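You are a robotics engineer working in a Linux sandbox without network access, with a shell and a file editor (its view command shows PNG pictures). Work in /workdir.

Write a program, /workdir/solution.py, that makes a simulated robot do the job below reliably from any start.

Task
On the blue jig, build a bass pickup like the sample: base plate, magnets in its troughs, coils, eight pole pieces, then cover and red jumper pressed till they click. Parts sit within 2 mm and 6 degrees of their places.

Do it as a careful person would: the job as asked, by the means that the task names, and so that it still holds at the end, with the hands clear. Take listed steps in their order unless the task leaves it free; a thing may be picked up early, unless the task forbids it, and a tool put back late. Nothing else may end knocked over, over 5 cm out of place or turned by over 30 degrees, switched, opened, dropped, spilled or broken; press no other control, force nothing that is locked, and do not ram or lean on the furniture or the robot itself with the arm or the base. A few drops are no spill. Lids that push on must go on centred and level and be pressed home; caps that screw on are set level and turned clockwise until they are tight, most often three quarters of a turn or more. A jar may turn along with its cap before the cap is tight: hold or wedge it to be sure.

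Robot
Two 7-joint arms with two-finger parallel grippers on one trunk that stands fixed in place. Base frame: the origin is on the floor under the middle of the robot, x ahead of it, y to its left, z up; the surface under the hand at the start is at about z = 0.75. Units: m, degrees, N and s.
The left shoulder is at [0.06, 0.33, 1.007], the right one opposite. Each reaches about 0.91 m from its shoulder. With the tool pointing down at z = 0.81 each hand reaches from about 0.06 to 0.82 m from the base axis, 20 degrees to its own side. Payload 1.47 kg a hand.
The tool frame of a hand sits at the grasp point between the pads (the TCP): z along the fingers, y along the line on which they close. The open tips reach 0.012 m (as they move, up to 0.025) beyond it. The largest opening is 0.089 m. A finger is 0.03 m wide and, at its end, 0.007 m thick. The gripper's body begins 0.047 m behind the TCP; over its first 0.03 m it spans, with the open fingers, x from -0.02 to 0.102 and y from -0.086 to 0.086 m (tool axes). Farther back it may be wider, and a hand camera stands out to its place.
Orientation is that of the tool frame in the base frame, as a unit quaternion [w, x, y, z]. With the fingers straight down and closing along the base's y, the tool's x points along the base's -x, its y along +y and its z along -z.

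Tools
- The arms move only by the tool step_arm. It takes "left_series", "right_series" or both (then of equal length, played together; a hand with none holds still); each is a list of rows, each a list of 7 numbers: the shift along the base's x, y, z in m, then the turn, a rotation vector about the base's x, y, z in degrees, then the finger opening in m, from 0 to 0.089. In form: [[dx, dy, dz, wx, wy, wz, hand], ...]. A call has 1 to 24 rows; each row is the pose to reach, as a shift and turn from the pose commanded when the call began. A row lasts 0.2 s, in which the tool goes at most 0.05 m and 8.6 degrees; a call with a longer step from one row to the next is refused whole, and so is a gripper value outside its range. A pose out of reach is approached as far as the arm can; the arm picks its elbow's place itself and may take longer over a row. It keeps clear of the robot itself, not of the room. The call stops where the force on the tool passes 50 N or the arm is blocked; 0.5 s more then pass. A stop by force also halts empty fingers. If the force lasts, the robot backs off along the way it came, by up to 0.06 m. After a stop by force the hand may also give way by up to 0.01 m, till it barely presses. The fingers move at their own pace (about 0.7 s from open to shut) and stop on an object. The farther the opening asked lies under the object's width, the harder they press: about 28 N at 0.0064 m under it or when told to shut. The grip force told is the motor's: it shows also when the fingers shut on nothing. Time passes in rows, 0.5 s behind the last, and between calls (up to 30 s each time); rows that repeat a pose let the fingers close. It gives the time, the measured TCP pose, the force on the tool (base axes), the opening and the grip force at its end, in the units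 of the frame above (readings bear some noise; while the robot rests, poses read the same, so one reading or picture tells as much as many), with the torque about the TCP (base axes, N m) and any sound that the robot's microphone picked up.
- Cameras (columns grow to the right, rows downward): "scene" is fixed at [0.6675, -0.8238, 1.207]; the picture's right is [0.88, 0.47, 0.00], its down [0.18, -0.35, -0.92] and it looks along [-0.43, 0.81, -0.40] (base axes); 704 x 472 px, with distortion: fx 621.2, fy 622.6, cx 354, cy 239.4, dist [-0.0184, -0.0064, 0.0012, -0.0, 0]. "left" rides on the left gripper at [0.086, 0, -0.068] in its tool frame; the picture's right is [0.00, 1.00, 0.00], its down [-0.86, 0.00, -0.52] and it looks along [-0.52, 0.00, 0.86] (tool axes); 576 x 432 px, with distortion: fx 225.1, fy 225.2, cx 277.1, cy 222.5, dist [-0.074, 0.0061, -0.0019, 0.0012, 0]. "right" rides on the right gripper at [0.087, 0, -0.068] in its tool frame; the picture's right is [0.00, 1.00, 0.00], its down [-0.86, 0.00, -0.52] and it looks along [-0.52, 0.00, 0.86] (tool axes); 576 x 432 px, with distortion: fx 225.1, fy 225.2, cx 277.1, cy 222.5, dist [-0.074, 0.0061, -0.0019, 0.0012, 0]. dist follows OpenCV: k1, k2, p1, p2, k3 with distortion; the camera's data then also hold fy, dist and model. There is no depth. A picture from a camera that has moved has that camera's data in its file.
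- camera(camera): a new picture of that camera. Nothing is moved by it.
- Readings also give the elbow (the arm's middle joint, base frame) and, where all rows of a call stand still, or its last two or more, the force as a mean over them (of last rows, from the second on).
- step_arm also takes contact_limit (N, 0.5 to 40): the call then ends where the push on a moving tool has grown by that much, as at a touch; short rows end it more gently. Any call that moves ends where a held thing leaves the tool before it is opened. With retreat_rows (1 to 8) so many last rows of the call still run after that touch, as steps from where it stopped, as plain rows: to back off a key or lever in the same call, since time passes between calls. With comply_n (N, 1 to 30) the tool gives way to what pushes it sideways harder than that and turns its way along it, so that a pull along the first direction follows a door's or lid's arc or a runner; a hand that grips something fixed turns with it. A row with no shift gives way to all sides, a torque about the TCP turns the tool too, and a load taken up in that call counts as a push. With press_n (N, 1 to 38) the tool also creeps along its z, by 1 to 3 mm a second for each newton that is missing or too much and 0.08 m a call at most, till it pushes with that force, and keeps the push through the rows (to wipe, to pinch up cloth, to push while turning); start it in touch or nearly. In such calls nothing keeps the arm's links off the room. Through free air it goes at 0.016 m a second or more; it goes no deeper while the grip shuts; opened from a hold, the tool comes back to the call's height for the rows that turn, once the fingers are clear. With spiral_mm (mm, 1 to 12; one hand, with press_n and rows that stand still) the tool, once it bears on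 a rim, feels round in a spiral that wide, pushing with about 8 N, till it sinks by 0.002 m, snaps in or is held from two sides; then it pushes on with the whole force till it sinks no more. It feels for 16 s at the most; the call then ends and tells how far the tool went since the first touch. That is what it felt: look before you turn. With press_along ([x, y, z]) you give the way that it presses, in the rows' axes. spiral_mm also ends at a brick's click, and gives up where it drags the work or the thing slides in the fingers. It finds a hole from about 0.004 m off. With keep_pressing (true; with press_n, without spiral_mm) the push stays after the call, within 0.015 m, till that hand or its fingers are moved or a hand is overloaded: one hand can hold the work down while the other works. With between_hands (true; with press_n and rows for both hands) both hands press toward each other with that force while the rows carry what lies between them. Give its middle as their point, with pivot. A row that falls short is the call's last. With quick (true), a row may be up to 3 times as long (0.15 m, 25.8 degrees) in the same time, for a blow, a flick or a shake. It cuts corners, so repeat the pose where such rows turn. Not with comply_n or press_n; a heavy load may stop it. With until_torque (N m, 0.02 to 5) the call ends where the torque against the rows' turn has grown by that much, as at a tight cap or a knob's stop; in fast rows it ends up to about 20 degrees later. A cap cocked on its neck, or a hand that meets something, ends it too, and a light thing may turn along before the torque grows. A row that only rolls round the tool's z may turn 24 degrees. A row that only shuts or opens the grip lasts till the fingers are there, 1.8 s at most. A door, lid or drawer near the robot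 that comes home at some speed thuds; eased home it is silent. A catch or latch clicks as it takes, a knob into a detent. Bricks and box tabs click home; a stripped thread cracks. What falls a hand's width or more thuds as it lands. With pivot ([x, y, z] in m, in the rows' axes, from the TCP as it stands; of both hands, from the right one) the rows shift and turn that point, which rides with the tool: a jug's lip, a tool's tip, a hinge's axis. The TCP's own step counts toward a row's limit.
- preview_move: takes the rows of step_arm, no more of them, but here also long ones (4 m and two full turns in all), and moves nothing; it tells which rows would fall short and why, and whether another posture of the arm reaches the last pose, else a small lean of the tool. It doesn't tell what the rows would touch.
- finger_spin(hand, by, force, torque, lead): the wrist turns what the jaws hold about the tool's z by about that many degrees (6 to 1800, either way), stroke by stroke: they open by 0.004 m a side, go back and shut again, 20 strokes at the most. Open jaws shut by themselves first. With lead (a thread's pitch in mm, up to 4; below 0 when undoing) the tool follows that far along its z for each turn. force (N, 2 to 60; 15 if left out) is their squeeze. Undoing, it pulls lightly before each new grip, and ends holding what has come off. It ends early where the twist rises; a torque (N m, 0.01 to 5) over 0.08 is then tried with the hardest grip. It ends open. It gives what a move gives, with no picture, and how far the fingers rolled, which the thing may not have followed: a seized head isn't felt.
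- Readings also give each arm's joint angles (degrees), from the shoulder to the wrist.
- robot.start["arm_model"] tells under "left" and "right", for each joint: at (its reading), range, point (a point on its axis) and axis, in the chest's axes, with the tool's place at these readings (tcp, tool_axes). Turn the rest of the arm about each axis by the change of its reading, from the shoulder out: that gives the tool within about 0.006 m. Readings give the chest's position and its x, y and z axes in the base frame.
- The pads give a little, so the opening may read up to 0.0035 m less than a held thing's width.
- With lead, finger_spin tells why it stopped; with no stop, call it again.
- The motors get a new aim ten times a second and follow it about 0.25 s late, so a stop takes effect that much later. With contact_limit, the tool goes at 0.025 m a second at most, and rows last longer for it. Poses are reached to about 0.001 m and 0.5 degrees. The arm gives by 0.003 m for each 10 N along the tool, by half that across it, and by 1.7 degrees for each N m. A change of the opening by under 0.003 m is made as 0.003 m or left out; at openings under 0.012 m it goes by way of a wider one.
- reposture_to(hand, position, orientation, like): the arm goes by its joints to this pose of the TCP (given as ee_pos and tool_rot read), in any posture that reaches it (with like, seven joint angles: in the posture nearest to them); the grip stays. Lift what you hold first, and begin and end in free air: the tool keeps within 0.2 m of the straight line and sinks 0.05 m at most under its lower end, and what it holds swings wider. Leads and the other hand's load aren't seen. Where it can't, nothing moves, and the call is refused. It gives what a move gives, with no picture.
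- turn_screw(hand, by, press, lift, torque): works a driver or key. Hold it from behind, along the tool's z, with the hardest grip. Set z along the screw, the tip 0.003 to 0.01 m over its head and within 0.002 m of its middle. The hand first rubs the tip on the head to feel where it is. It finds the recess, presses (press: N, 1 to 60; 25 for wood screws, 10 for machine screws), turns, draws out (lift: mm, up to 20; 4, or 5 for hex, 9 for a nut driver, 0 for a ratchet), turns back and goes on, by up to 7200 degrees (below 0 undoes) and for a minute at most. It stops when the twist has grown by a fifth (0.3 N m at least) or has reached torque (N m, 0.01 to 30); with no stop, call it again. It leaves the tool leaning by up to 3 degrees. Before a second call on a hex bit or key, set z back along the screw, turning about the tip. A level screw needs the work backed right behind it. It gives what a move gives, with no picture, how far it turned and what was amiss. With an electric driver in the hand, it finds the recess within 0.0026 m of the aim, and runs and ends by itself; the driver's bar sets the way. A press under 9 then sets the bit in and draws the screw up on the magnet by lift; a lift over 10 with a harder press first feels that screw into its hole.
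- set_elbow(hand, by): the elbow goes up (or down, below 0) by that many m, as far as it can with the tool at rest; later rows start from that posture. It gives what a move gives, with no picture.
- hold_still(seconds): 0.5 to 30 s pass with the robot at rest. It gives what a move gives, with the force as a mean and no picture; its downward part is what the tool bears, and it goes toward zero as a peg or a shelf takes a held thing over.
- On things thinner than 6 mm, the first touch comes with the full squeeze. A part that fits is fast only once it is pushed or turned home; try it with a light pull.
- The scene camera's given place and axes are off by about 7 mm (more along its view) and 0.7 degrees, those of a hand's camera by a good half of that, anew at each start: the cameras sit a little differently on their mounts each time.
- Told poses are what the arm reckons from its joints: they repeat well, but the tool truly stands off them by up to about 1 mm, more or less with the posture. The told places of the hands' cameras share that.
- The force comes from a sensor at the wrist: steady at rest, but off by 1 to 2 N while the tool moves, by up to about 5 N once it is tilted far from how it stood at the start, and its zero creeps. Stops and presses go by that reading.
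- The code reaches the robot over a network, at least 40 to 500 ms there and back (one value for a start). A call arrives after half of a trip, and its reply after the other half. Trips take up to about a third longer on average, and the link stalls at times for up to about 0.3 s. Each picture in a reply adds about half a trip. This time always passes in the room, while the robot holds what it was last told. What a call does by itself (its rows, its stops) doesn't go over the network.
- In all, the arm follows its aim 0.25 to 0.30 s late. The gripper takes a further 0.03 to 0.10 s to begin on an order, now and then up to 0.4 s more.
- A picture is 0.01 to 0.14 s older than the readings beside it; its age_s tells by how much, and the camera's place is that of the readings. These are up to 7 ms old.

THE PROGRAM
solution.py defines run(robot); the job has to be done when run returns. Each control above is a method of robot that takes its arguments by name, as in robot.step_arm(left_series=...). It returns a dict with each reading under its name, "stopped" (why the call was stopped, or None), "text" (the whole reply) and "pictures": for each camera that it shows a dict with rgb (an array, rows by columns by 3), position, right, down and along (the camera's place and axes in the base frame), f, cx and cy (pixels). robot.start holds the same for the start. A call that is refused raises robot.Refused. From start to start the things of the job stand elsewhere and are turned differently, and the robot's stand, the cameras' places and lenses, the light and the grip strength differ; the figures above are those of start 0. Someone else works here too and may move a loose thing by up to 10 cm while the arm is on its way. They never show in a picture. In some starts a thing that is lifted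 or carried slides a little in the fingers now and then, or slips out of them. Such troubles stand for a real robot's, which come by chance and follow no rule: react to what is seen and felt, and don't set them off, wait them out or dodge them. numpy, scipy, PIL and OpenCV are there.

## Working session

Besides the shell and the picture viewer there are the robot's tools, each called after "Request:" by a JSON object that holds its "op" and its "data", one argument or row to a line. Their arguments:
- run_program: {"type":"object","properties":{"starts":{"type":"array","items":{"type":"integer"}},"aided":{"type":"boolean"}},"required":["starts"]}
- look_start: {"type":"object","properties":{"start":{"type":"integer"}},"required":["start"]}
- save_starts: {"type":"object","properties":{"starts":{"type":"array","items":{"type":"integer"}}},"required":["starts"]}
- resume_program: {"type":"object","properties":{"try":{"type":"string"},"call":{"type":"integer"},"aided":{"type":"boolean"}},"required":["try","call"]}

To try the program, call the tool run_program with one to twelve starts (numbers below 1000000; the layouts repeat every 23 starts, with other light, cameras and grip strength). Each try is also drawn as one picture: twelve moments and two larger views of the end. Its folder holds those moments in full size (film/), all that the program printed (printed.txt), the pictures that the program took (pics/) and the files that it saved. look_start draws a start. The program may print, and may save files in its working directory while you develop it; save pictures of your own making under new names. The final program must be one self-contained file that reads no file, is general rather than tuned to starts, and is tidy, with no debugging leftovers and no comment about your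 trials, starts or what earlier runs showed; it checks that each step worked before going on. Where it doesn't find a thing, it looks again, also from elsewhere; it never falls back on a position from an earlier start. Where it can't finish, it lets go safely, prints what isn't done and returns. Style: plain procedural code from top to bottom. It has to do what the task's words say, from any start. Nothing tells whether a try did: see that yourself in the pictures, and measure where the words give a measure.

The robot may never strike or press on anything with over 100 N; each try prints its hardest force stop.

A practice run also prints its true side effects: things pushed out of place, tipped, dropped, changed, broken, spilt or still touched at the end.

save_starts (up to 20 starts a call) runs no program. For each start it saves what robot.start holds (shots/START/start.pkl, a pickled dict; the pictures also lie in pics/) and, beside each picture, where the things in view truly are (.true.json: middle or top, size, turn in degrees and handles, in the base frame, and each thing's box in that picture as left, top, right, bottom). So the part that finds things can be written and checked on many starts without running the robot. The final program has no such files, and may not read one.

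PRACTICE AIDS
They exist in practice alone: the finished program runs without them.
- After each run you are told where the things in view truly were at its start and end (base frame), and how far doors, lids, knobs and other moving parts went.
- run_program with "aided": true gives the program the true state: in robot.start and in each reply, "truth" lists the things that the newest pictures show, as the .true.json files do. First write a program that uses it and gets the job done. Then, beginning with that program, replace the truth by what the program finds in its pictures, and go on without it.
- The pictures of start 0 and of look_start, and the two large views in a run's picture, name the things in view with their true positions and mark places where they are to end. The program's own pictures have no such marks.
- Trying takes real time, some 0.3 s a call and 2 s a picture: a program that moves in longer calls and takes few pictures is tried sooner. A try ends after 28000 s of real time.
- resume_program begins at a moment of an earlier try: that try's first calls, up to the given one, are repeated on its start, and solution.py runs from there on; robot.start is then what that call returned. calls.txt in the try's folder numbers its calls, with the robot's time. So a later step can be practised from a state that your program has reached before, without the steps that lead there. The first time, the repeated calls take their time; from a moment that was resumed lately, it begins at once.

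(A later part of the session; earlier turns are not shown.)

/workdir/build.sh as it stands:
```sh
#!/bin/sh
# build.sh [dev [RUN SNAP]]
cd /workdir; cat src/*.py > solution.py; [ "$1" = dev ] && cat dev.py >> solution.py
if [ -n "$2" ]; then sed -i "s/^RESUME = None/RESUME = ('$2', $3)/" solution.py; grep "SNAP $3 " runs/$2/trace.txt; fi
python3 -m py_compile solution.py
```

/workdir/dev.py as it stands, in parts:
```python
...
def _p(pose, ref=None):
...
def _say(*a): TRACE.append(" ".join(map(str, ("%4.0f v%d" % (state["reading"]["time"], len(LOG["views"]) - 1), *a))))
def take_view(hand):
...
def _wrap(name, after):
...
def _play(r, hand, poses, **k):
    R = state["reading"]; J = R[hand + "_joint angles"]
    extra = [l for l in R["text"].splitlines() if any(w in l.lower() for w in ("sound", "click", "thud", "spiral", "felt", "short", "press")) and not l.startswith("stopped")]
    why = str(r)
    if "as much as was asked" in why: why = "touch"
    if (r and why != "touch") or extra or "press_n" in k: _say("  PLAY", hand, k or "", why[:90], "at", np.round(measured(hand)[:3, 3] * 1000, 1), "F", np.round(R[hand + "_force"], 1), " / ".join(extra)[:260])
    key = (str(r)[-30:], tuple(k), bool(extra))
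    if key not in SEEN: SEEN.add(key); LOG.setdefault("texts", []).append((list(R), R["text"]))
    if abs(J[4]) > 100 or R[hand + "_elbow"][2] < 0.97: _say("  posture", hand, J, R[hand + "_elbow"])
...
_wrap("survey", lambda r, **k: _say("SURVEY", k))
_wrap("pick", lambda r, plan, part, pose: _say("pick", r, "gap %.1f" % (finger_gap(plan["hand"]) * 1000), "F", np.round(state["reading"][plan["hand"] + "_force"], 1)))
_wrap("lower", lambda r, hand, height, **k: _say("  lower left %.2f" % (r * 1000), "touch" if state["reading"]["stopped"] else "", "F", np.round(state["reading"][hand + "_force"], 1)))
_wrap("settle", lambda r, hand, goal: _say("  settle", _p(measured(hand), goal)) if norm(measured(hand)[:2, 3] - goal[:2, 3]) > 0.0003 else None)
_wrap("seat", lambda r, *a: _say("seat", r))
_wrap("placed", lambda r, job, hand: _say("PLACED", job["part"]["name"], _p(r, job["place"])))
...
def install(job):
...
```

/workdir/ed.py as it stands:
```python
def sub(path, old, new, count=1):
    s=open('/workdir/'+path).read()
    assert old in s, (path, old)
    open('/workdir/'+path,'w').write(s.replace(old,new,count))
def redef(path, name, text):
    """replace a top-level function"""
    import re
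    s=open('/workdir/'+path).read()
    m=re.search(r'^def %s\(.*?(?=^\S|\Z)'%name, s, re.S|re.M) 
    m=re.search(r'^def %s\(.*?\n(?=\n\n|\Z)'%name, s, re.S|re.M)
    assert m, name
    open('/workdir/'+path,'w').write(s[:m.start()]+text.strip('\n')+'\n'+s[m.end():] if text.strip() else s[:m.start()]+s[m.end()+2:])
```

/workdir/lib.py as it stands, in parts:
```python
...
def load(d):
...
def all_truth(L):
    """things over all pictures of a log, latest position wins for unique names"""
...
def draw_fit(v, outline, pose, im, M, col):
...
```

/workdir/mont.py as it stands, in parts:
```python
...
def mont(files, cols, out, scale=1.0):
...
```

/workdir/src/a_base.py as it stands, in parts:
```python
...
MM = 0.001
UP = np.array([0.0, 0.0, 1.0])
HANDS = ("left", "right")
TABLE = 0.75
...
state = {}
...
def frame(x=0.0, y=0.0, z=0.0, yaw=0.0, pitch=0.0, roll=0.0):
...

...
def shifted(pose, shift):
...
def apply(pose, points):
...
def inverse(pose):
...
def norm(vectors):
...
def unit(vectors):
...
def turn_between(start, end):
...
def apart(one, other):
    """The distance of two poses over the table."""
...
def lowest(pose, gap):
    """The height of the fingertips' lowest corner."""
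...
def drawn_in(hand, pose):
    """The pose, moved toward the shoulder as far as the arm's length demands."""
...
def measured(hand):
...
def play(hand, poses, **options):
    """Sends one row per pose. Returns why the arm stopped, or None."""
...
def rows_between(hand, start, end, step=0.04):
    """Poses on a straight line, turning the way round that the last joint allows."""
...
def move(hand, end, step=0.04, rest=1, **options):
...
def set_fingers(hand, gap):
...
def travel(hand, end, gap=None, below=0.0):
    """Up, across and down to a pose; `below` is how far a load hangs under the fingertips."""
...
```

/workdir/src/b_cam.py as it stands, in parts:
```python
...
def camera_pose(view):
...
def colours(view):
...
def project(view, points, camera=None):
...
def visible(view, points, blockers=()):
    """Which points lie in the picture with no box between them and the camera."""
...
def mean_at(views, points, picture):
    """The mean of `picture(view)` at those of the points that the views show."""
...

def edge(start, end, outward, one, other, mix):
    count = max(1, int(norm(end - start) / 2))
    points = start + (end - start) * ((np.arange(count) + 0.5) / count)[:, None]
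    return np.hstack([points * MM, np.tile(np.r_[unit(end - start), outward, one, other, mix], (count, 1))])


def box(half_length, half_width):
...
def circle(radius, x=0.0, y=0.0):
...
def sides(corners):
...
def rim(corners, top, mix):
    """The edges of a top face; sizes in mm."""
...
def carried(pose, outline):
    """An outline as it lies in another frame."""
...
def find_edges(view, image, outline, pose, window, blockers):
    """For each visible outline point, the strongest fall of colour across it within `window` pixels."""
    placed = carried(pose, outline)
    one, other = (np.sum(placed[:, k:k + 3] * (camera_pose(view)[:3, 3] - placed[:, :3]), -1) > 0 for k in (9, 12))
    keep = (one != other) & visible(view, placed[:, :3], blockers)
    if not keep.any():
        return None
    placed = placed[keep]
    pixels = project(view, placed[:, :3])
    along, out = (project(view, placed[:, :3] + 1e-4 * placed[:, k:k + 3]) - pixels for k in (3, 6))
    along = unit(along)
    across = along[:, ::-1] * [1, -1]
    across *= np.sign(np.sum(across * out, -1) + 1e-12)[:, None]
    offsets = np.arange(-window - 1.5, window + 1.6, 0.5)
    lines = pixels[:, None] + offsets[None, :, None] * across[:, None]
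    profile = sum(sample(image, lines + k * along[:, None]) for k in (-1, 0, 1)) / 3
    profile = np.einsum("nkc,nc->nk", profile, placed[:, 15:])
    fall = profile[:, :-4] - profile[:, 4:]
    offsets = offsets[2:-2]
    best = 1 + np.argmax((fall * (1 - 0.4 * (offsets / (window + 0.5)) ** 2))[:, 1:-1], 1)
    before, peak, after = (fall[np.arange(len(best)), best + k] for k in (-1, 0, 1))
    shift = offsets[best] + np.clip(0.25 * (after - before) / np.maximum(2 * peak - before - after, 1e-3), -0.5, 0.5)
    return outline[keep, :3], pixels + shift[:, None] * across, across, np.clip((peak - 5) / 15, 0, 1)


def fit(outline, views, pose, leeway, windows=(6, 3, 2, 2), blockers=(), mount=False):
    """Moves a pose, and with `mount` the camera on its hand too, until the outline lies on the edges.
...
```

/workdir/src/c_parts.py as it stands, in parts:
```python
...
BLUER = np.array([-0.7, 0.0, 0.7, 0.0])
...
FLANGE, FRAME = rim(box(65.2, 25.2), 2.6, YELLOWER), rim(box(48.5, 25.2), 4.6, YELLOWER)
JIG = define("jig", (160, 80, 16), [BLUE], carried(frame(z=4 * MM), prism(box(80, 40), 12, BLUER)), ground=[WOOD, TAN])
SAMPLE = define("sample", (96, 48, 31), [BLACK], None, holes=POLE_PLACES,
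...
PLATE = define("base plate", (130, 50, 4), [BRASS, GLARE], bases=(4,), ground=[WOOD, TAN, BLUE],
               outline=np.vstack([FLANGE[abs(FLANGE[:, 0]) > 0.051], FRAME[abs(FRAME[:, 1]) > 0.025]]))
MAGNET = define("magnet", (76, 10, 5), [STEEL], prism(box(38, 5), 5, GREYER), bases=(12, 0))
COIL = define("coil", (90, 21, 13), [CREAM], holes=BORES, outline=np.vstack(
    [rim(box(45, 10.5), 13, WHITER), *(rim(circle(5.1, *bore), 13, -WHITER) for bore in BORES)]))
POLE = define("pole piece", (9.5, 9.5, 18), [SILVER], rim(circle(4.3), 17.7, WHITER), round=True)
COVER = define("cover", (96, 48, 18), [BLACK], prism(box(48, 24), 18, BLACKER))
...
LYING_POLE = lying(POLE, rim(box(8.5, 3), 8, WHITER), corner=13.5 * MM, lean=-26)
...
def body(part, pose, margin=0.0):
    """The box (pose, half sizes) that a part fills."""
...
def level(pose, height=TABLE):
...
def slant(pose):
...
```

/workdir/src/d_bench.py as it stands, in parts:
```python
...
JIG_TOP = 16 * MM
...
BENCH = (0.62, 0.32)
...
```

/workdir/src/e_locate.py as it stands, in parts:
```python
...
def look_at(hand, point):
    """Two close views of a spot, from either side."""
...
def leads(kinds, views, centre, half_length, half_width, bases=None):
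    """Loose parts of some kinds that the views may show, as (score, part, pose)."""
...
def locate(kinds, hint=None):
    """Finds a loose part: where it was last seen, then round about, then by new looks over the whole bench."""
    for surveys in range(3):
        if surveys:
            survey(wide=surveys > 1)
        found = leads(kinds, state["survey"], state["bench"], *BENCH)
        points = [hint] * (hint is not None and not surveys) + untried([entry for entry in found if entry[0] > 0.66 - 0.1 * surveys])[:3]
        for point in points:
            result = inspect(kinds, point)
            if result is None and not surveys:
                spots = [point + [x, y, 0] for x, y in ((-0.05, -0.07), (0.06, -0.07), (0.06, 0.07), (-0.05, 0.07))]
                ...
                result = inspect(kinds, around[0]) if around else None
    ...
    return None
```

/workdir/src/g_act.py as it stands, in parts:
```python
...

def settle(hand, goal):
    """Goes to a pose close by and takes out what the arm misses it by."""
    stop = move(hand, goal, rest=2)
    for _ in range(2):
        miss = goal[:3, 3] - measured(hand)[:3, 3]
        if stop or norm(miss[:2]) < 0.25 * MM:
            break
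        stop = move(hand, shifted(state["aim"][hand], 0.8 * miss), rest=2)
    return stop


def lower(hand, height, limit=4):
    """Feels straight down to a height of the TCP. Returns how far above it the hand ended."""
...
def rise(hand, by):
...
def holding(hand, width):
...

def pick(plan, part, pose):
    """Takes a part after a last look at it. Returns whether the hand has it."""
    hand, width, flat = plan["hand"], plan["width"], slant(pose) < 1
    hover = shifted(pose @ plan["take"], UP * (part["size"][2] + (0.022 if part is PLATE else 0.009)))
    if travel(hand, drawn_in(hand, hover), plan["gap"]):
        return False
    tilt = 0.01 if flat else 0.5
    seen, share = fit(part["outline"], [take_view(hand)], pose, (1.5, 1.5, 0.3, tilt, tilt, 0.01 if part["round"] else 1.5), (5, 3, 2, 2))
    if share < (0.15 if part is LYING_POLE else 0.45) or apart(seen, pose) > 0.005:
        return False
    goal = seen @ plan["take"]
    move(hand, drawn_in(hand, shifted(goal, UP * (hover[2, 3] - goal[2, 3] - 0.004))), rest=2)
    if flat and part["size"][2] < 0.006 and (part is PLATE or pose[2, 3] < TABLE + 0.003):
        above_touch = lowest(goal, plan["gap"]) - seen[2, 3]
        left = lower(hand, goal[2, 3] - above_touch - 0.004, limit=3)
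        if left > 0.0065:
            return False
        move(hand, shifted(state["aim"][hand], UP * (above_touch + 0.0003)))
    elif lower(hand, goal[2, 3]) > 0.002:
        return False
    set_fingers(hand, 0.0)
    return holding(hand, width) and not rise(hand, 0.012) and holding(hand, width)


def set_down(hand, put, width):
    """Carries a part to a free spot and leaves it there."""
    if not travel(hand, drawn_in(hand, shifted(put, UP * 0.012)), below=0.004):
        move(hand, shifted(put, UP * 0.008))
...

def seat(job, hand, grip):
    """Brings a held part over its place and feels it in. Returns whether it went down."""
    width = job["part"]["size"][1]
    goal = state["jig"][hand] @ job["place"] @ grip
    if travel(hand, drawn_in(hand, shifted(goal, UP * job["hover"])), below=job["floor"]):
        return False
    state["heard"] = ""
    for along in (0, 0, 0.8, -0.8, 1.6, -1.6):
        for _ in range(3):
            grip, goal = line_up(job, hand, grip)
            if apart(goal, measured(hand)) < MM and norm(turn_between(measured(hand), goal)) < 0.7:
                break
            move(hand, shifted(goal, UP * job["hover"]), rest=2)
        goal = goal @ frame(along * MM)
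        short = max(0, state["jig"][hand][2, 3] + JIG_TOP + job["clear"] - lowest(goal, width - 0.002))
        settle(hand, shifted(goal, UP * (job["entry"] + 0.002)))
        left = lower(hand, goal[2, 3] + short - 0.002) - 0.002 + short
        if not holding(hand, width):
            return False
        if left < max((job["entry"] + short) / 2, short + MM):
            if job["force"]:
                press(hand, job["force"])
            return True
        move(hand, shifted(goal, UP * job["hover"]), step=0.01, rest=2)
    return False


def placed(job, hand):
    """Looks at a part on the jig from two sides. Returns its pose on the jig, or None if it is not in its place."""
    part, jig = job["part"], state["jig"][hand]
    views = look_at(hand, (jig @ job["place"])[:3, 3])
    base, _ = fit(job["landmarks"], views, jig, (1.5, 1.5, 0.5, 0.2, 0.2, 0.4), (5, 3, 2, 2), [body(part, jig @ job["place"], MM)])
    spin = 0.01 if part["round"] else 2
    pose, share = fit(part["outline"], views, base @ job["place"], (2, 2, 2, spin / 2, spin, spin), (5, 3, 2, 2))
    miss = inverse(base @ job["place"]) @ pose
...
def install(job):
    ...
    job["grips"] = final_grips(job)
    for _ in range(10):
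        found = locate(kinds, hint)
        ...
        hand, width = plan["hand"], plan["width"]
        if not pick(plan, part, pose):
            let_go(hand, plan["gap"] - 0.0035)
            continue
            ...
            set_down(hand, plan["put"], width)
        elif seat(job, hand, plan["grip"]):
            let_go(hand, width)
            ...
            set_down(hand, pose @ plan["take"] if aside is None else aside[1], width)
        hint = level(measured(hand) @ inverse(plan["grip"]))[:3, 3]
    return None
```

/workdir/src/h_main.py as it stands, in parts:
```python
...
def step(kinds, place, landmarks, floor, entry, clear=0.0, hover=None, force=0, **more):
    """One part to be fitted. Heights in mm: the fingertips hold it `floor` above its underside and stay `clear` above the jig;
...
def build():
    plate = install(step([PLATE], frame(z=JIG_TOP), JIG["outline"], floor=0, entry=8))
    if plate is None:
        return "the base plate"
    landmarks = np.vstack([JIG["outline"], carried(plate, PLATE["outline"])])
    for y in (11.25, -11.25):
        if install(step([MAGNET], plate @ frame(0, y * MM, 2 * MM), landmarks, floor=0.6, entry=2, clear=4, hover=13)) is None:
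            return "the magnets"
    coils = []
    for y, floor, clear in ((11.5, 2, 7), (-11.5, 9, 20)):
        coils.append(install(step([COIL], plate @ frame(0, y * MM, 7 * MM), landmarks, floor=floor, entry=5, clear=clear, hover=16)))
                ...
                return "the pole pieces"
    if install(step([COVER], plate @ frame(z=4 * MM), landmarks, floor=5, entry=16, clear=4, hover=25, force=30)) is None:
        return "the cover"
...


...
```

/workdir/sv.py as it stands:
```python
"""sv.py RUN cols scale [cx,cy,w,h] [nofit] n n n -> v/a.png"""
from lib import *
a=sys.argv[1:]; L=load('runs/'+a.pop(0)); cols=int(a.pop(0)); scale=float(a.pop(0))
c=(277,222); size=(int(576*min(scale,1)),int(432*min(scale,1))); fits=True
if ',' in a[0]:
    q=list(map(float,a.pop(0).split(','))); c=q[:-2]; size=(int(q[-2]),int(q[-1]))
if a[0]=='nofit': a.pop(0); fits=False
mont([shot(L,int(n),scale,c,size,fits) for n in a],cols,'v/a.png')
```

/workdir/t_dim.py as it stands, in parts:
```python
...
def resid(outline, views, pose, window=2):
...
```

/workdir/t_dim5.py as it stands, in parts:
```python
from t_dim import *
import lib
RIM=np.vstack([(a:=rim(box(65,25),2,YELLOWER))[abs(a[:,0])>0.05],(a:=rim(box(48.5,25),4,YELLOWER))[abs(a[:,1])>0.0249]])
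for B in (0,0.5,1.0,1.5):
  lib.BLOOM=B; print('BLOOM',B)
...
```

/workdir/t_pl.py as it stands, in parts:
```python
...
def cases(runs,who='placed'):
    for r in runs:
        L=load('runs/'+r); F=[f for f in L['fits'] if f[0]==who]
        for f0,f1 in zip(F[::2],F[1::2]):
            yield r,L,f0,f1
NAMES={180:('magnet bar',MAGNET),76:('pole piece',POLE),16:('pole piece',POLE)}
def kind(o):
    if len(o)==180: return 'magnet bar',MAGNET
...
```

View /workdir/v/a.png

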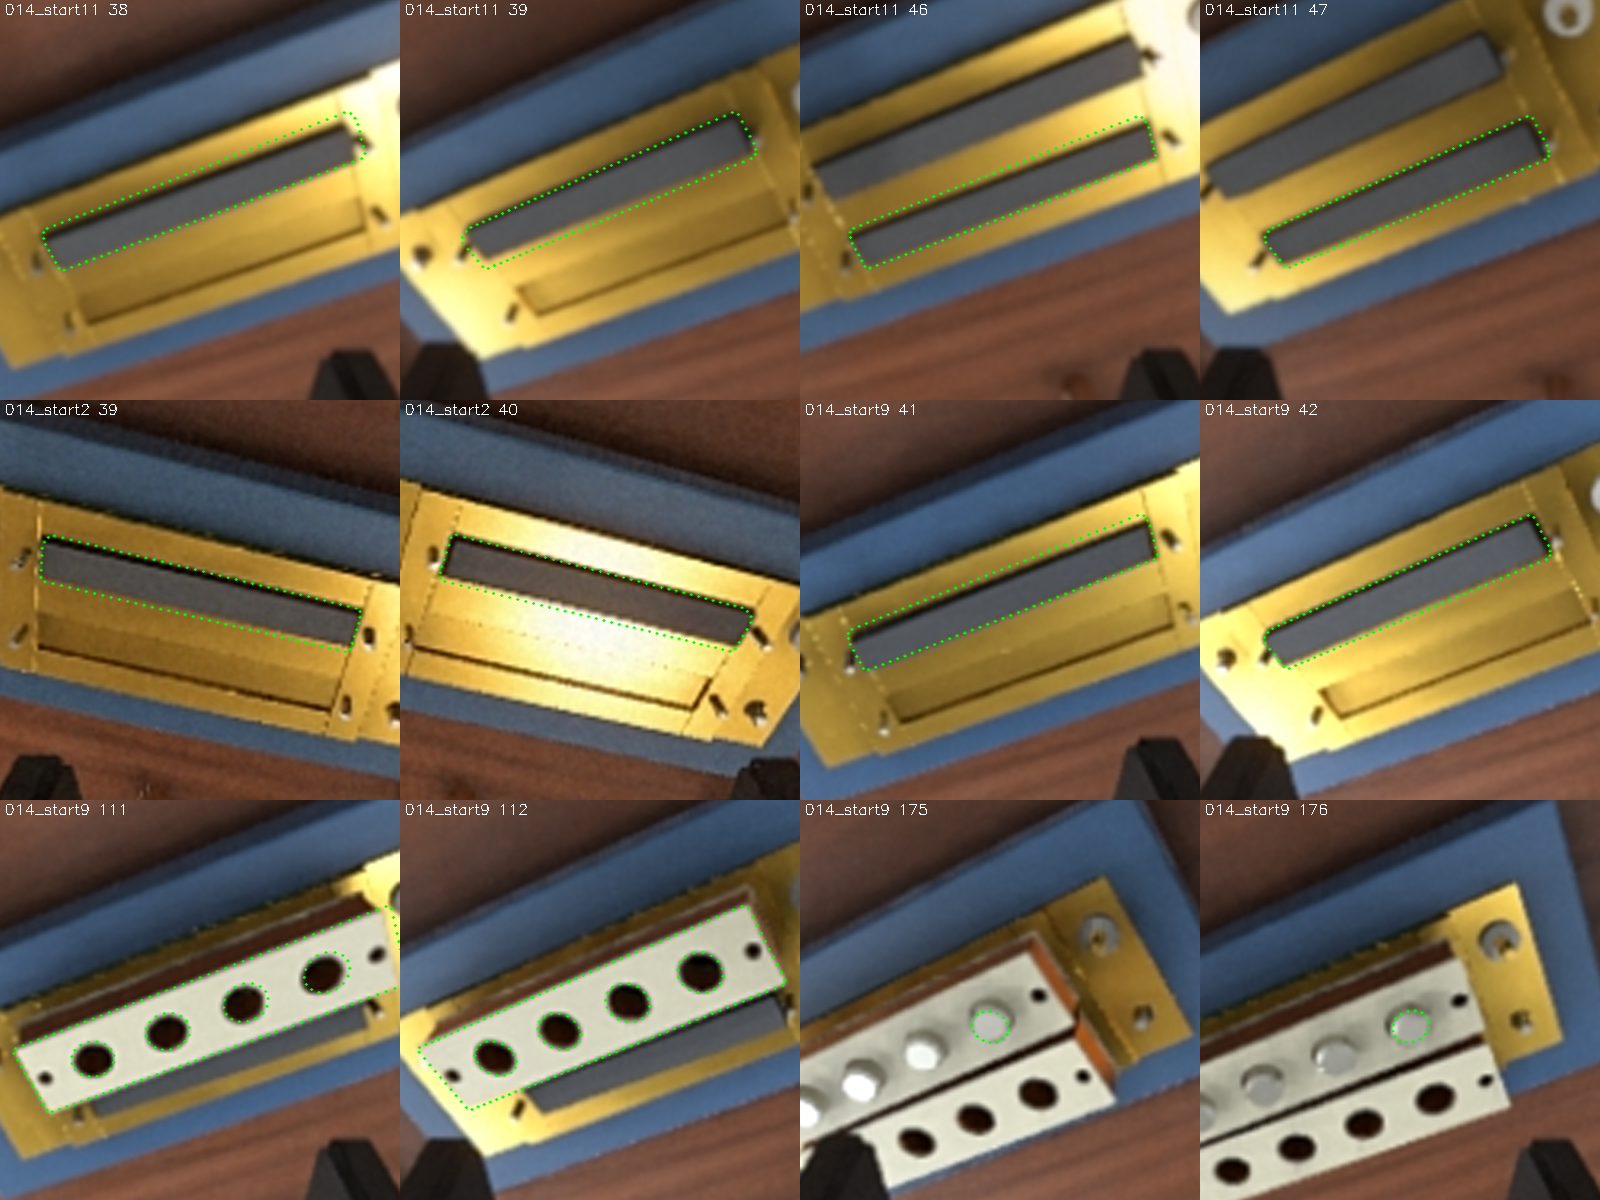

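```bash
cd /workdir && cat > t_an.py <<'E'
from t_pl import *
L=load('runs/014_start9'); ims=[]
for n in (41,42,111,112):
    v=L['views'][n]; jig=state['jig'][v['hand']]
    seen,share=fit(JIG['outline'],[v],jig,(1.5,1.5,0.7,0.2,0.2,0.4),(5,3,2,2))
    print(n,np.round((inverse(jig)@seen)[:3,3]*1000,2),np.round(turn_between(jig,seen),2),share, np.round(apply(inverse(jig),camera_pose(v)[:3,3])*1000))
    px=project(v,apply(jig,[[0,0,0.015]]))[0]; scale=2.6; size=(760,500)
    M=np.array([[scale,0,size[0]/2-scale*px[0]],[0,scale,size[1]/2-scale*px[1]]],float)
    im=cv2.warpAffine(v['rgb'][...,::-1].copy(),M,size,flags=cv2.INTER_CUBIC)
    draw_fit(v,JIG['outline'],seen,im,M,(0,255,0)); draw_fit(v,PLATE['outline'],seen@frame(z=JIG_TOP),im,M,(0,0,255)); ims.append(im)
mont(ims,2,'v/a.png')
print(state['mount'])
E
python3 t_an.py; grep -E "calibrate|v112 " runs/014_start9/trace.txt | cut -c1-120
```

```text
41 [-0.25 -0.14 -0.23] [-0.01 -0.12  0.02] 0.9801587301587301 [  1. 106. 177.]
42 [-0.11 -2.55 -1.59] [ 0.01 -0.14 -0.02] 0.5745614035087719 [ 73.  73. 177.]
111 [-0.2  -0.23 -0.16] [-0.01 -0.08  0.04] 0.9880952380952381 [ -1. 108. 182.]
112 [-0.09 -2.33 -2.03] [ 0.02 -0.17 -0.01] 0.8947368421052632 [ 73.  75. 182.]
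{'left': array([[ 0.99994224, -0.00543675,  0.00927088,  0.00162506],
       [ 0.00539178,  0.99997361,  0.00486892,  0.00304766],
       [-0.00929711, -0.00481865,  0.99994517, -0.00621905],
       [ 0.        ,  0.        ,  0.        ,  1.        ]]), 'right': array([[ 9.99990501e-01, -1.71833708e-03, -4.00574185e-03,
         6.78244880e-04],
       [ 1.70787988e-03,  9.99995129e-01, -2.61251504e-03,
        -1.54039414e-03],
       [ 4.01021151e-03,  2.60564889e-03,  9.99988564e-01,
        -4.08124735e-03],
       [ 0.00000000e+00,  0.00000000e+00,  0.00000000e+00,
         1.00000000e+00]])}
  47 v7   fit calibrate 504 [6.2 -6.8 -0.0|0.0 -0.0 -0.3] 0.98
  85 v13   fit calibrate 504 [5.0 -6.9 -0.0|0.0 -0.0 -0.2] 0.97
 724 v112   fit placed 678 [-0.2 -0.2 -0.1|0.0 0.0 -0.0] 0.86
 724 v112   fit placed 174 [-0.1 -0.1 0.1|-1.5 0.1 -0.2] 0.94
 724 v112 PLACED coil [-0.1 -0.1 0.0|0.0 0.0 -0.2]
 724 v112 SNAP 4 call 436
```

View /workdir/v/a.png

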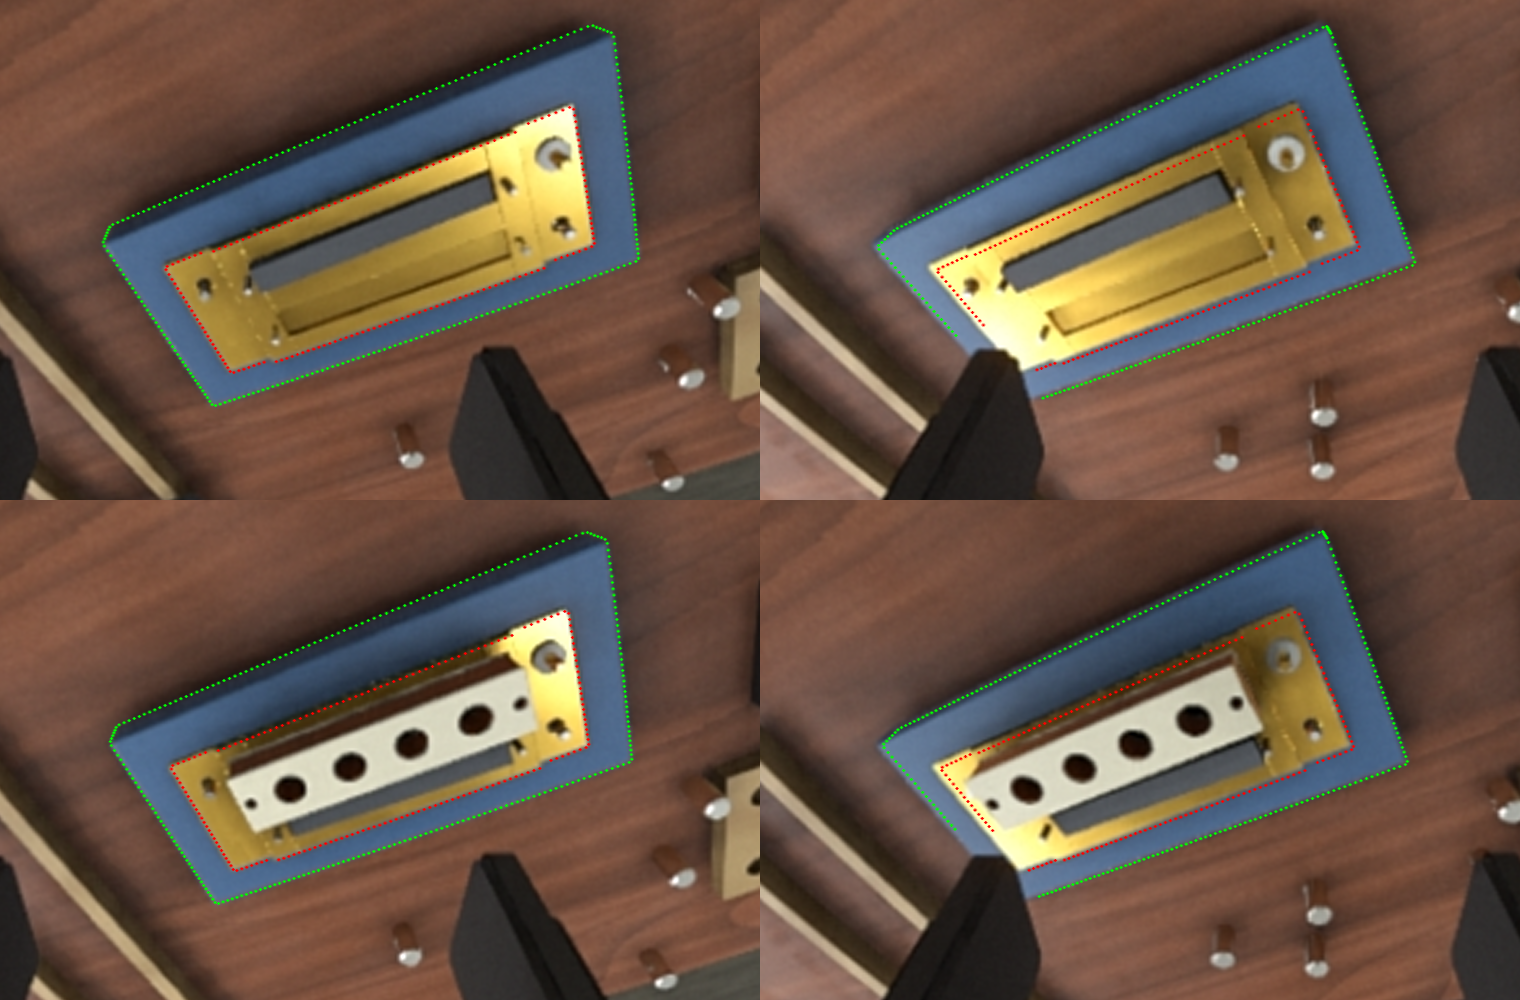

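```bash
cd /workdir && cat > t_jig.py <<'E'
from t_dim import *
from multiprocessing import Pool
OUT={'prism':JIG['outline'],'rim':rim(box(80,40),16,BLUER),'rim2':rim(box(80,40),16,np.array([-0.35,0,0.8,0])),'rim3':rim(box(80.1,40.1),16,np.array([-0.5,0,0.8,0]))}
def one(k):
    L=load(k); res={}
    for hand in HANDS:
        views=[v for v in L['views'][2:14] if v['hand']==hand]
        if len(views)<5: continue
        j0=state['jig'][hand].copy(); top=j0[2,3]+0.0154
        for name,o in OUT.items():
            state['mount'][hand]=np.eye(4)
            p,s=fit(o,views,level(j0,top-JIG_TOP),(8,8,0.02,0.01,0.01,3),(16,10,6,3,2,2),mount=True)
            R,W,P=resid(o,views,p); ok=(abs(R)<1)&(W>0.4)
            per=np.array([(inverse(p)@fit(o,[v],p,(1.5,1.5,0.7,0.2,0.2,0.4),(5,3,2,2))[0])[:3,3]*1000 for v in views])
            res.setdefault(name,[]).append((s,R[ok].std(),np.sqrt((per**2).mean()),abs(per).max(),*(state['mount'][hand][:3,3]*1000)))
    return res
if __name__=='__main__':
    rs=Pool(6).map(one,range(23))
    for name in OUT:
        a=np.array([x for r in rs for x in r.get(name,[])])
        print(name,len(a),'share %.3f min %.2f rms %.3f perview %.2f max %.2f'%(a[:,0].mean(),a[:,0].min(),a[:,1].mean(),a[:,2].mean(),a[:,3].max()),'mount mean',a[:,4:].mean(0).round(2),'sd',a[:,4:].std(0).round(2))
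E
nproc; python3 t_jig.py
```

```text
2multiprocessing.pool.RemoteTraceback: 
"""
Traceback (most recent call last):
  File "/workdir/t_jig.py", line 13, in one
    R,W,P=resid(o,views,p); ok=(abs(R)<1)&(W>0.4)
          ~~~~~^^^^^^^^^^^
  File "/workdir/t_dim.py", line 5, in resid
    f=find_edges(v,colours(v),outline,pose,window,())
  File "/workdir/src/b_cam.py", line 158, in find_edges
    profile = np.einsum("nkc,nc->nk", profile, placed[:, 15:])
ValueError: operands could not be broadcast together with remapped shapes [original->remapped]: (252,15,3)->(252,15,3) (252,4)->(252,newaxis,4) 
"""

The above exception was the direct cause of the following exception:

Traceback (most recent call last):
  File "/workdir/t_jig.py", line 18, in <module>
    rs=Pool(6).map(one,range(23))
ValueError: operands could not be broadcast together with remapped shapes [original->remapped]: (252,15,3)->(252,15,3) (252,4)->(252,newaxis,4) 
```

```bash
cd /workdir && sed -i 's/f=find_edges(v,colours(v),/c=colours(v); f=find_edges(v,np.dstack([c,abs(c[...,0]-c[...,2])]),/' t_dim.py && sed -i 's/Pool(6)/Pool(2)/' t_jig.py && time python3 t_jig.py
```

```text
prism 46 share 0.957 min 0.83 rms 0.272 perview 0.27 max 3.35 mount mean [ 0.27  0.82 -1.35] sd [2.67 2.43 5.04]
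rim 46 share 0.982 min 0.90 rms 0.252 perview 0.25 max 2.67 mount mean [ 0.11  1.08 -1.16] sd [2.53 2.4  5.  ]
rim2 46 share 0.962 min 0.82 rms 0.285 perview 0.34 max 2.90 mount mean [-0.02  0.66 -1.29] sd [2.49 2.37 5.04]
rim3 46 share 0.968 min 0.83 rms 0.284 perview 0.32 max 2.88 mount mean [ 0.04  0.68 -1.54] sd [2.5  2.38 5.04]
real	0m19.699s
user	0m35.532s
sys	0m2.864s
```

```bash
cd /workdir && python3 - <<'E'
from ed import *
sub('src/b_cam.py','''    one, other = (np.sum(placed[:, k:k + 3] * (camera_pose(view)[:3, 3] - placed[:, :3]), -1) > 0 for k in (9, 12))
    keep = (one != other) & visible(view, placed[:, :3], blockers)
''','''    sight = unit(camera_pose(view)[:3, 3] - placed[:, :3])
    one, other = (np.sum(placed[:, k:k + 3] * sight, -1) for k in (9, 12))
    keep = (np.maximum(one, other) > GRAZE) & (np.minimum(one, other) <= 0) & visible(view, placed[:, :3], blockers)
''')
sub('src/b_cam.py','def edge(start','GRAZE = 0.0\n\n\ndef edge(start')
sub('t_jig.py',"OUT={'prism':JIG['outline'],'rim':rim(box(80,40),16,BLUER),'rim2':rim(box(80,40),16,np.array([-0.35,0,0.8,0])),'rim3':rim(box(80.1,40.1),16,np.array([-0.5,0,0.8,0]))}",
"import lib\nP_=JIG['outline']\nOUT={'prism .25':P_,'prism .35':P_,'far .0':P_[P_[:,2]>0.0159],'rim 0':rim(box(80,40),16,BLUER),'rimr 0':rim(box(80,40),16,np.array([-0.85,0,0.6,0]))}")
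sub('t_jig.py',"            state['mount'][hand]=np.eye(4)","            state['mount'][hand]=np.eye(4); lib.GRAZE=float(name.split()[1])")
sub('t_jig.py',"a[:,3].max())","a[:,3].max()),(a[:,3]>1).sum()")
E
python3 t_jig.py
```

```text
prism .25 46 share 0.992 min 0.91 rms 0.196 perview 0.14 max 0.92 0 mount mean [ 0.23  1.04 -1.23] sd [2.59 2.4  5.01]
prism .35 46 share 0.996 min 0.91 rms 0.185 perview 0.13 max 0.91 0 mount mean [ 0.24  1.13 -1.2 ] sd [2.6  2.39 5.01]
far .0 46 share 0.997 min 0.91 rms 0.184 perview 0.14 max 2.50 1 mount mean [ 0.24  1.16 -1.19] sd [2.6  2.38 5.  ]
rim 0 46 share 0.982 min 0.90 rms 0.252 perview 0.25 max 2.67 11 mount mean [ 0.11  1.08 -1.16] sd [2.53 2.4  5.  ]
rimr 0 46 share 0.954 min 0.86 rms 0.290 perview 0.29 max 4.02 8 mount mean [ 0.22  1.56 -1.06] sd [2.62 2.47 4.98]
```

```bash
cd /workdir && python3 - <<'E'
from ed import *
sub('src/b_cam.py','''    sight = unit(camera_pose(view)[:3, 3] - placed[:, :3])
    one, other = (np.sum(placed[:, k:k + 3] * sight, -1) for k in (9, 12))
    keep = (np.maximum(one, other) > GRAZE) & (np.minimum(one, other) <= 0) & visible(view, placed[:, :3], blockers)
''','''    one, other = (np.sum(placed[:, k:k + 3] * (camera_pose(view)[:3, 3] - placed[:, :3]), -1) > 0 for k in (9, 12))
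    keep = (one != other) & visible(view, placed[:, :3], blockers)
''')
sub('src/b_cam.py','GRAZE = 0.0\n\n\n','')
redef('src/b_cam.py','prism','''
def prism(corners, top, mix, steepest=0.0):
    """The edges of an upright body that can stand out against its background; sizes in mm.

    A foot edge is left out where its side is seen at a slope of less than `steepest`.
    """
    rows = []
    for start, end, out, following in sides(corners):
        rows += [edge(start + top * UP, end + top * UP, out + UP, UP, out, mix),
                 edge(start, end, out - UP, -UP, out - steepest * UP, mix),
                 edge(end, end + top * UP, out + following, out, following, mix)]
    return np.vstack(rows)
''')
sub('src/c_parts.py','prism(box(80, 40), 12, BLUER))','prism(box(80, 40), 12, BLUER, 0.42))')
sub('t_pl.py',"        L=load('runs/'+r); F=","""        L=load('runs/'+r)
        for hand in HANDS:
            state['mount'][hand]=np.eye(4)
            state['jig'][hand]=fit(JIG['outline'],[v for v in L['views'][2:14] if v['hand']==hand],state['jig'][hand],(8,8,0.02,0.01,0.01,3),(16,10,6,3,2,2),mount=True)[0]
        F=""")
E
python3 t_pl.py | grep -v pole
```

```text
base plate start0 34 z 16.0 roll/pitch [0.9 0.1] 1.00 | true [0.766, 0.778] 0
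base plate start2 32 z 15.9 roll/pitch [0.7 0.1] 0.98 | true [0.766, 0.778] 0
base plate start9 32 z 16.2 roll/pitch [ 0.9 -0.3] 1.00 | true [0.766, 0.778] 0
base plate start11 32 z 16.2 roll/pitch [ 0.8 -0.6] 0.97 | true [0.766, 0.778] 0
magnet bar start0 41 z 19.2 roll/pitch [-0.1 -0.6] 0.96 | true [0.768, 0.773] 0
magnet bar start0 49 z 20.3 roll/pitch [-0.   1.9] 0.96 | true [0.768, 0.776] 2
magnet bar start2 39 z 17.7 roll/pitch [ 0.3 -0.5] 0.53 | true [0.768, 0.773] 0
magnet bar start2 47 z 17.7 roll/pitch [0.5 0.2] 0.62 | true [0.768, 0.773] 0
magnet bar start9 41 z 19.0 roll/pitch [-0.   1.9] 0.89 | true [0.768, 0.776] 2
magnet bar start9 48 z 19.5 roll/pitch [ 0.  -1.7] 1.00 | true [0.768, 0.776] 2
magnet bar start11 38 z 18.9 roll/pitch [0.4 0.5] 0.87 | true [0.77, 0.775] 0
magnet bar start11 46 z 16.7 roll/pitch [0.3 0.5] 0.75 | true [0.768, 0.773] 0
wound coil start0 56 z 23.8 roll/pitch [-1.2  0.2] 0.96 | true [0.773, 0.786] 0
wound coil start0 66 z 24.3 roll/pitch [-1.   2.2] 0.99 | true [0.773, 0.789] 2
wound coil start2 57 z 23.7 roll/pitch [-0.7 -0.1] 0.99 | true [0.773, 0.786] 0
wound coil start2 64 z 23.5 roll/pitch [0.2 0.1] 0.99 | true [0.773, 0.786] 0
wound coil start9 111 z 23.6 roll/pitch [-1.4  0.1] 0.94 | true [0.773, 0.786] 0
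wound coil start9 132 z 24.0 roll/pitch [-0.8 -1.6] 0.98 | true [0.773, 0.789] 2
```

```bash
cd /workdir && python3 - <<'E'
from ed import *
g='src/g_act.py'
redef(g,'settle','''
def settle(hand, goal):
    """Goes to a pose close by and takes out what the arm misses it by."""
    move(hand, goal, rest=2)
    for _ in range(2):
        miss = goal[:3, 3] - measured(hand)[:3, 3]
        if 0.45 * MM < norm(miss[:2]) < 0.003:
            move(hand, shifted(state["aim"][hand], 0.6 * miss), rest=1)
''')
redef(g,'press','''
def press(hand, force, poses=None):
    """Pushes down with a force, standing still or moving through some poses."""
    play(hand, poses or [state["aim"][hand]] * 8, press_n=force, press_along=[0, 0, -1])
    state["aim"][hand] = measured(hand)


def wiggle(hand, goal, reach):
    """Slides a held part to and fro round its place under a light push, so that it drops in."""
    path = [(0, 0), (1, 0), (-1, 0), (-1, 0.45), (1, 0.45), (1, -0.45), (-1, -0.45), (0, 0)]
    centre = shifted(goal, UP * (state["aim"][hand][2, 3] - goal[2, 3]))
    along = np.cross(centre[:3, 1], UP)
    stops = [shifted(centre, reach * (x * along + y * centre[:3, 1])) for x, y in path]
    poses = [pose for start, end in zip(stops, stops[1:]) for pose in rows_between(hand, start, end, 0.51 * reach)]
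    press(hand, 4, stops[:1] * 2 + poses + stops[-1:] * 2)
''')
redef(g,'pick','''
def pick(plan, part, pose):
    """Takes a part after a last look at it. Returns the tool's pose on the part, or None if the hand does not have it."""
    hand, width, flat = plan["hand"], plan["width"], slant(pose) < 1
    hover = shifted(pose @ plan["take"], UP * (part["size"][2] + (0.022 if part is PLATE else 0.009)))
    if travel(hand, drawn_in(hand, hover), plan["gap"]):
        return None
    tilt = 0.01 if flat else 0.5
    seen, share = fit(part["outline"], [take_view(hand)], pose, (1.5, 1.5, 0.2, tilt, tilt, 0.01 if part["round"] else 1.5), (5, 3, 2, 2))
    if share < (0.15 if part is LYING_POLE else 0.45) or apart(seen, pose) > 0.005:
        return None
    goal = seen @ plan["take"]
    move(hand, drawn_in(hand, shifted(goal, UP * (hover[2, 3] - goal[2, 3] - 0.004))))
    if flat and (part is PLATE or (part is MAGNET and pose[2, 3] < TABLE + 0.003)):
        above_touch = lowest(goal, plan["gap"]) - seen[2, 3]
        if lower(hand, goal[2, 3] - above_touch - 0.004, limit=3) > 0.0065:
            return None
        goal[2, 3] = measured(hand)[2, 3] + above_touch
        move(hand, shifted(state["aim"][hand], UP * (above_touch + 0.0002)))
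    elif lower(hand, goal[2, 3]) > 0.002:
        return None
    set_fingers(hand, 0.0)
    miss = inverse(goal) @ measured(hand)
    if not holding(hand, width) or rise(hand, 0.012) or not holding(hand, width):
        return None
    return plan["grip"] @ frame(miss[0, 3], 0, miss[2, 3], pitch=turn_between(np.eye(4), miss)[1])
''')
redef(g,'line_up','''
def sight_jig(view, landmarks, blockers):
    """Where a view shows the jig, moved as far as the landmarks on it have shifted."""
    jig, _ = fit(JIG["outline"], [view], state["jig"][view["hand"]], (1.5, 1.5, 0.4, 0.15, 0.15, 0.4), (4, 3, 2), blockers)
    return jig if landmarks is None else fit(landmarks, [view], jig, (0.7, 0.7, 0.01, 0.01, 0.01, 0.5), (4, 3, 2), blockers)[0]


def line_up(job, hand, grip):
    """Looks at the held part and at its place in one picture. Returns the tool's pose for that place."""
    part, view = job["part"], take_view(hand)
    expected, turn = view["tool"] @ inverse(grip), 0.02 if part["round"] else 1
    held, share = fit(part["outline"], [view], expected, (2, 0.5, 0.4 if part["round"] else 1.2, 0.3 * turn, 3 * turn, 0.6 * turn))
    if norm(turn_between(expected, held)) < 1.5 and abs(held[2, 3] - expected[2, 3]) < 0.0016:
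        held, share = fit(part["outline"], [view], expected, (0.7, 0.4, 0.3, 0.1 * turn, 0.15 * turn, 0.4 * turn), (4, 3, 2))
    held = held if share > 0.4 else expected
    jig = sight_jig(view, job["landmarks"], [body(part, held, 0.002)])
    return level(jig, jig[2, 3]) @ job["place"] @ inverse(held) @ view["tool"]
''')
redef(g,'seat','''
def seat(job, hand, grip):
    """Brings a held part over its place and feels it in. Returns whether it went down.

    Where the fingertips let it enter only a little, it is first set on the edge, to feel it drop from there.
    """
    width, entry = job["part"]["size"][1], job["entry"]
    goal = state["jig"][hand] @ job["place"] @ grip
    if travel(hand, drawn_in(hand, shifted(goal, UP * job["hover"])), below=job["floor"]):
        return False
    state["heard"] = ""
    for reach in (0.0016, 0.0024, 0.0034):
        goal = line_up(job, hand, grip)
        if apart(goal, measured(hand)) > 0.003 or norm(turn_between(measured(hand), goal)) > 1.5:
            move(hand, shifted(goal, UP * job["hover"]), rest=2)
            goal = line_up(job, hand, grip)
        bottom = goal[2, 3] + max(0, state["jig"][hand][2, 3] + JIG_TOP + job["clear"] - lowest(goal, width - 0.002))
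        edge_height = goal[2, 3] + entry
        aside = state["jig"][hand][:3, 1] * np.sign(job["place"][1, 3]) * 0.002 * (edge_height - bottom < 0.0035)
        settle(hand, shifted(goal, UP * (entry + 0.0025) + aside))
        centre = shifted(state["aim"][hand], -aside)
        lower(hand, bottom - 0.002)
        enough = measured(hand)[2, 3] - 0.0007 if aside.any() else bottom + min(0.45 * (edge_height - bottom), 0.004 if job["force"] else 0.003)
        if holding(hand, width) and measured(hand)[2, 3] > enough:
            wiggle(hand, centre, reach)
        if not holding(hand, width):
            return False
        if measured(hand)[2, 3] < enough:
            if job["force"]:
                press(hand, job["force"])
            return True
        move(hand, shifted(state["aim"][hand], UP * (goal[2, 3] + job["hover"] - state["aim"][hand][2, 3])), step=0.01, rest=2)
    return False
''')
redef(g,'placed','''
def views_of_jig(hand, landmarks=None):
    """Two views of the work, their cameras' places corrected by where they show it."""
    jig = state["jig"][hand]
    return [{**view, "told": jig @ inverse(sight_jig(view, landmarks, ())) @ view["told"]}
            for view in look_at(hand, apply(jig, [0, 0, 0.02]))]


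def sighted(part, place, views):
    """A part's pose on the jig if the views show it lying level in its place, else None."""
    expected, turn = state["jig"][views[0]["hand"]] @ place, 0.01 if part["round"] else 2
    pose, share = fit(part["outline"], views, expected, (2, 2, 2, turn / 2, turn, turn), (5, 3, 2, 2))
    miss = inverse(expected) @ pose
    roll, pitch, yaw = np.abs(turn_between(np.eye(4), miss))
    good = share > 0.4 and norm(miss[:2, 3]) < 0.0022 and abs(miss[2, 3]) < 0.0022 and roll < 3 and pitch < 1.3 and yaw < 3
    return place @ level(miss, 0) if good else None


def placed(job, hand):
    """Checks a part that the hand has just left. Returns its pose on the jig, or None if it is not in its place."""
    part, place = job["part"], job["place"]
    if part is POLE:
        mouth = apply(state["jig"][hand] @ place, (circle(1.5) + 15 * UP) * MM)
        return place if mean_at([take_view(hand)], mouth, lambda view: colours(view)[..., 2]) > 50 else None
    return sighted(part, place, views_of_jig(hand))
''')
sub(g,'''        if not pick(plan, part, pose):
''','''        grip = pick(plan, part, pose)
        if grip is None:
''')
sub(g,'seat(job, hand, plan["grip"])','seat(job, hand, grip)')
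sub(g,'''inverse(plan["grip"]))[:3, 3]''','''inverse(grip))[:3, 3]''')
h='src/h_main.py'
sub(h,'frame(z=JIG_TOP), JIG["outline"], floor=0','frame(z=JIG_TOP), None, floor=0')
sub(h,'''np.vstack([JIG["outline"], carried(plate, PLATE["outline"])])''','''carried(plate, PLATE["outline"])''')
sub(h,'floor=0.6, entry=2','floor=1.6, entry=2')
sub(h,'(-11.5, 9, 20)','(-11.5, 9.6, 20)')
sub(h,'''    if install(step([COVER], plate @ frame(z=4 * MM), landmarks,''','''    views = views_of_jig(state["busy"])
    coils = [coil if (seen := sighted(COIL, coil, views)) is None else seen for coil in coils]
    if install(step([COVER], level((coils[0] + coils[1]) / 2, JIG_TOP + 4 * MM), None,''')
sub('dev.py','''_say("pick", r, ''','''_say("pick", r is not None, _p(r, plan["grip"]), ''')
sub('dev.py','''_wrap("seat",''','''_wrap("wiggle", lambda r, hand, goal, reach: _say("  wiggle", reach, "z %.2f" % (measured(hand)[2, 3] * 1000), _p(measured(hand), goal)))
_wrap("line_up", lambda r, job, hand, grip: _say("  goal z %.2f" % (r[2, 3] * 1000), _p(r, state["jig"][hand] @ job["place"] @ grip)))
_wrap("seat",''')
sub('dev.py','''"touch" if state["reading"]["stopped"] else "", ''','''"touch" if state["reading"]["stopped"] else "", "z %.2f" % (measured(hand)[2, 3] * 1000), ''')
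sub('dev.py',''' or "press_n" in k:''',''' or k.get("press_n", 0) > 6:''')
E
python3 - <<'E'
from lib import *
import json
P={}
for k in range(23):
    L=load(k); jig=state['jig']['left'] if 'bench' not in state else state['bench']
    for t in all_truth(L):
        P.setdefault(t['name'],[]).append(apply(inverse(level(jig)),t['centre'])[:2])
for n,p in P.items():
    p=np.array(p); print(n,len(p),p.min(0).round(2),p.max(0).round(2))
E
python3 sv.py 014_start0 2 4 0.305,-0.096,0.759,400,300 117 118
```

```text
base plate 23 [-0.46 -0.14] [0.02 0.04]
magnet bar 46 [-0.23 -0.14] [-0.13 -0.03]
wound coil 46 [-0.47 -0.16] [-0.07  0.06]
pole piece 184 [-0.14 -0.17] [0.37 0.19]
pickup cover 23 [-0.06 -0.13] [0.19 0.05]
red jumper 23 [-0.26 -0.17] [0.31 0.14]
cross screwdriver 23 [-0.27  0.13] [-0.26  0.13]
mounted sample 23 [0.31 0.01] [0.32 0.02]
blue jig 23 [-0. -0.] [0. 0.]
pole rack 23 [ 0.17 -0.11] [ 0.2  -0.09]
marker pen 23 [0.01 0.12] [0.02 0.12]
parts rest 23 [-0.21 -0.08] [-0.14 -0.02]
pick tray 7 [-0.52  0.15] [-0.52  0.16]
guitar pick 8 [-0.48  0.15] [-0.48  0.15]
rusty stripped screw 17 [-0.42  0.14] [-0.41  0.15]
microfibre cloth 3 [0.26 0.22] [0.26 0.22]
felt polishing block 1 [-0.12  0.21] [-0.12  0.21]
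```

View /workdir/v/a.png

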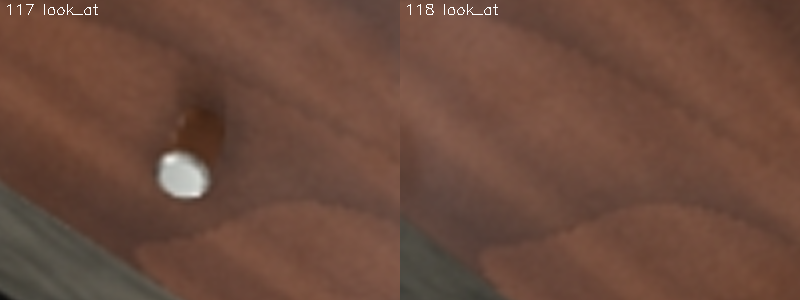

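```bash
cd /workdir && python3 - <<'E'
from ed import *
sub('src/e_locate.py','''leads(kinds, state["survey"], state["bench"], *BENCH)''','''leads(kinds, state["survey"], state["bench"], *((0.58, 0.27) if surveys else (0.49, 0.205)))''')
sub('src/g_act.py','for _ in range(10):','for _ in range(6):')
E
./build.sh dev
```

```text
(no output)
```

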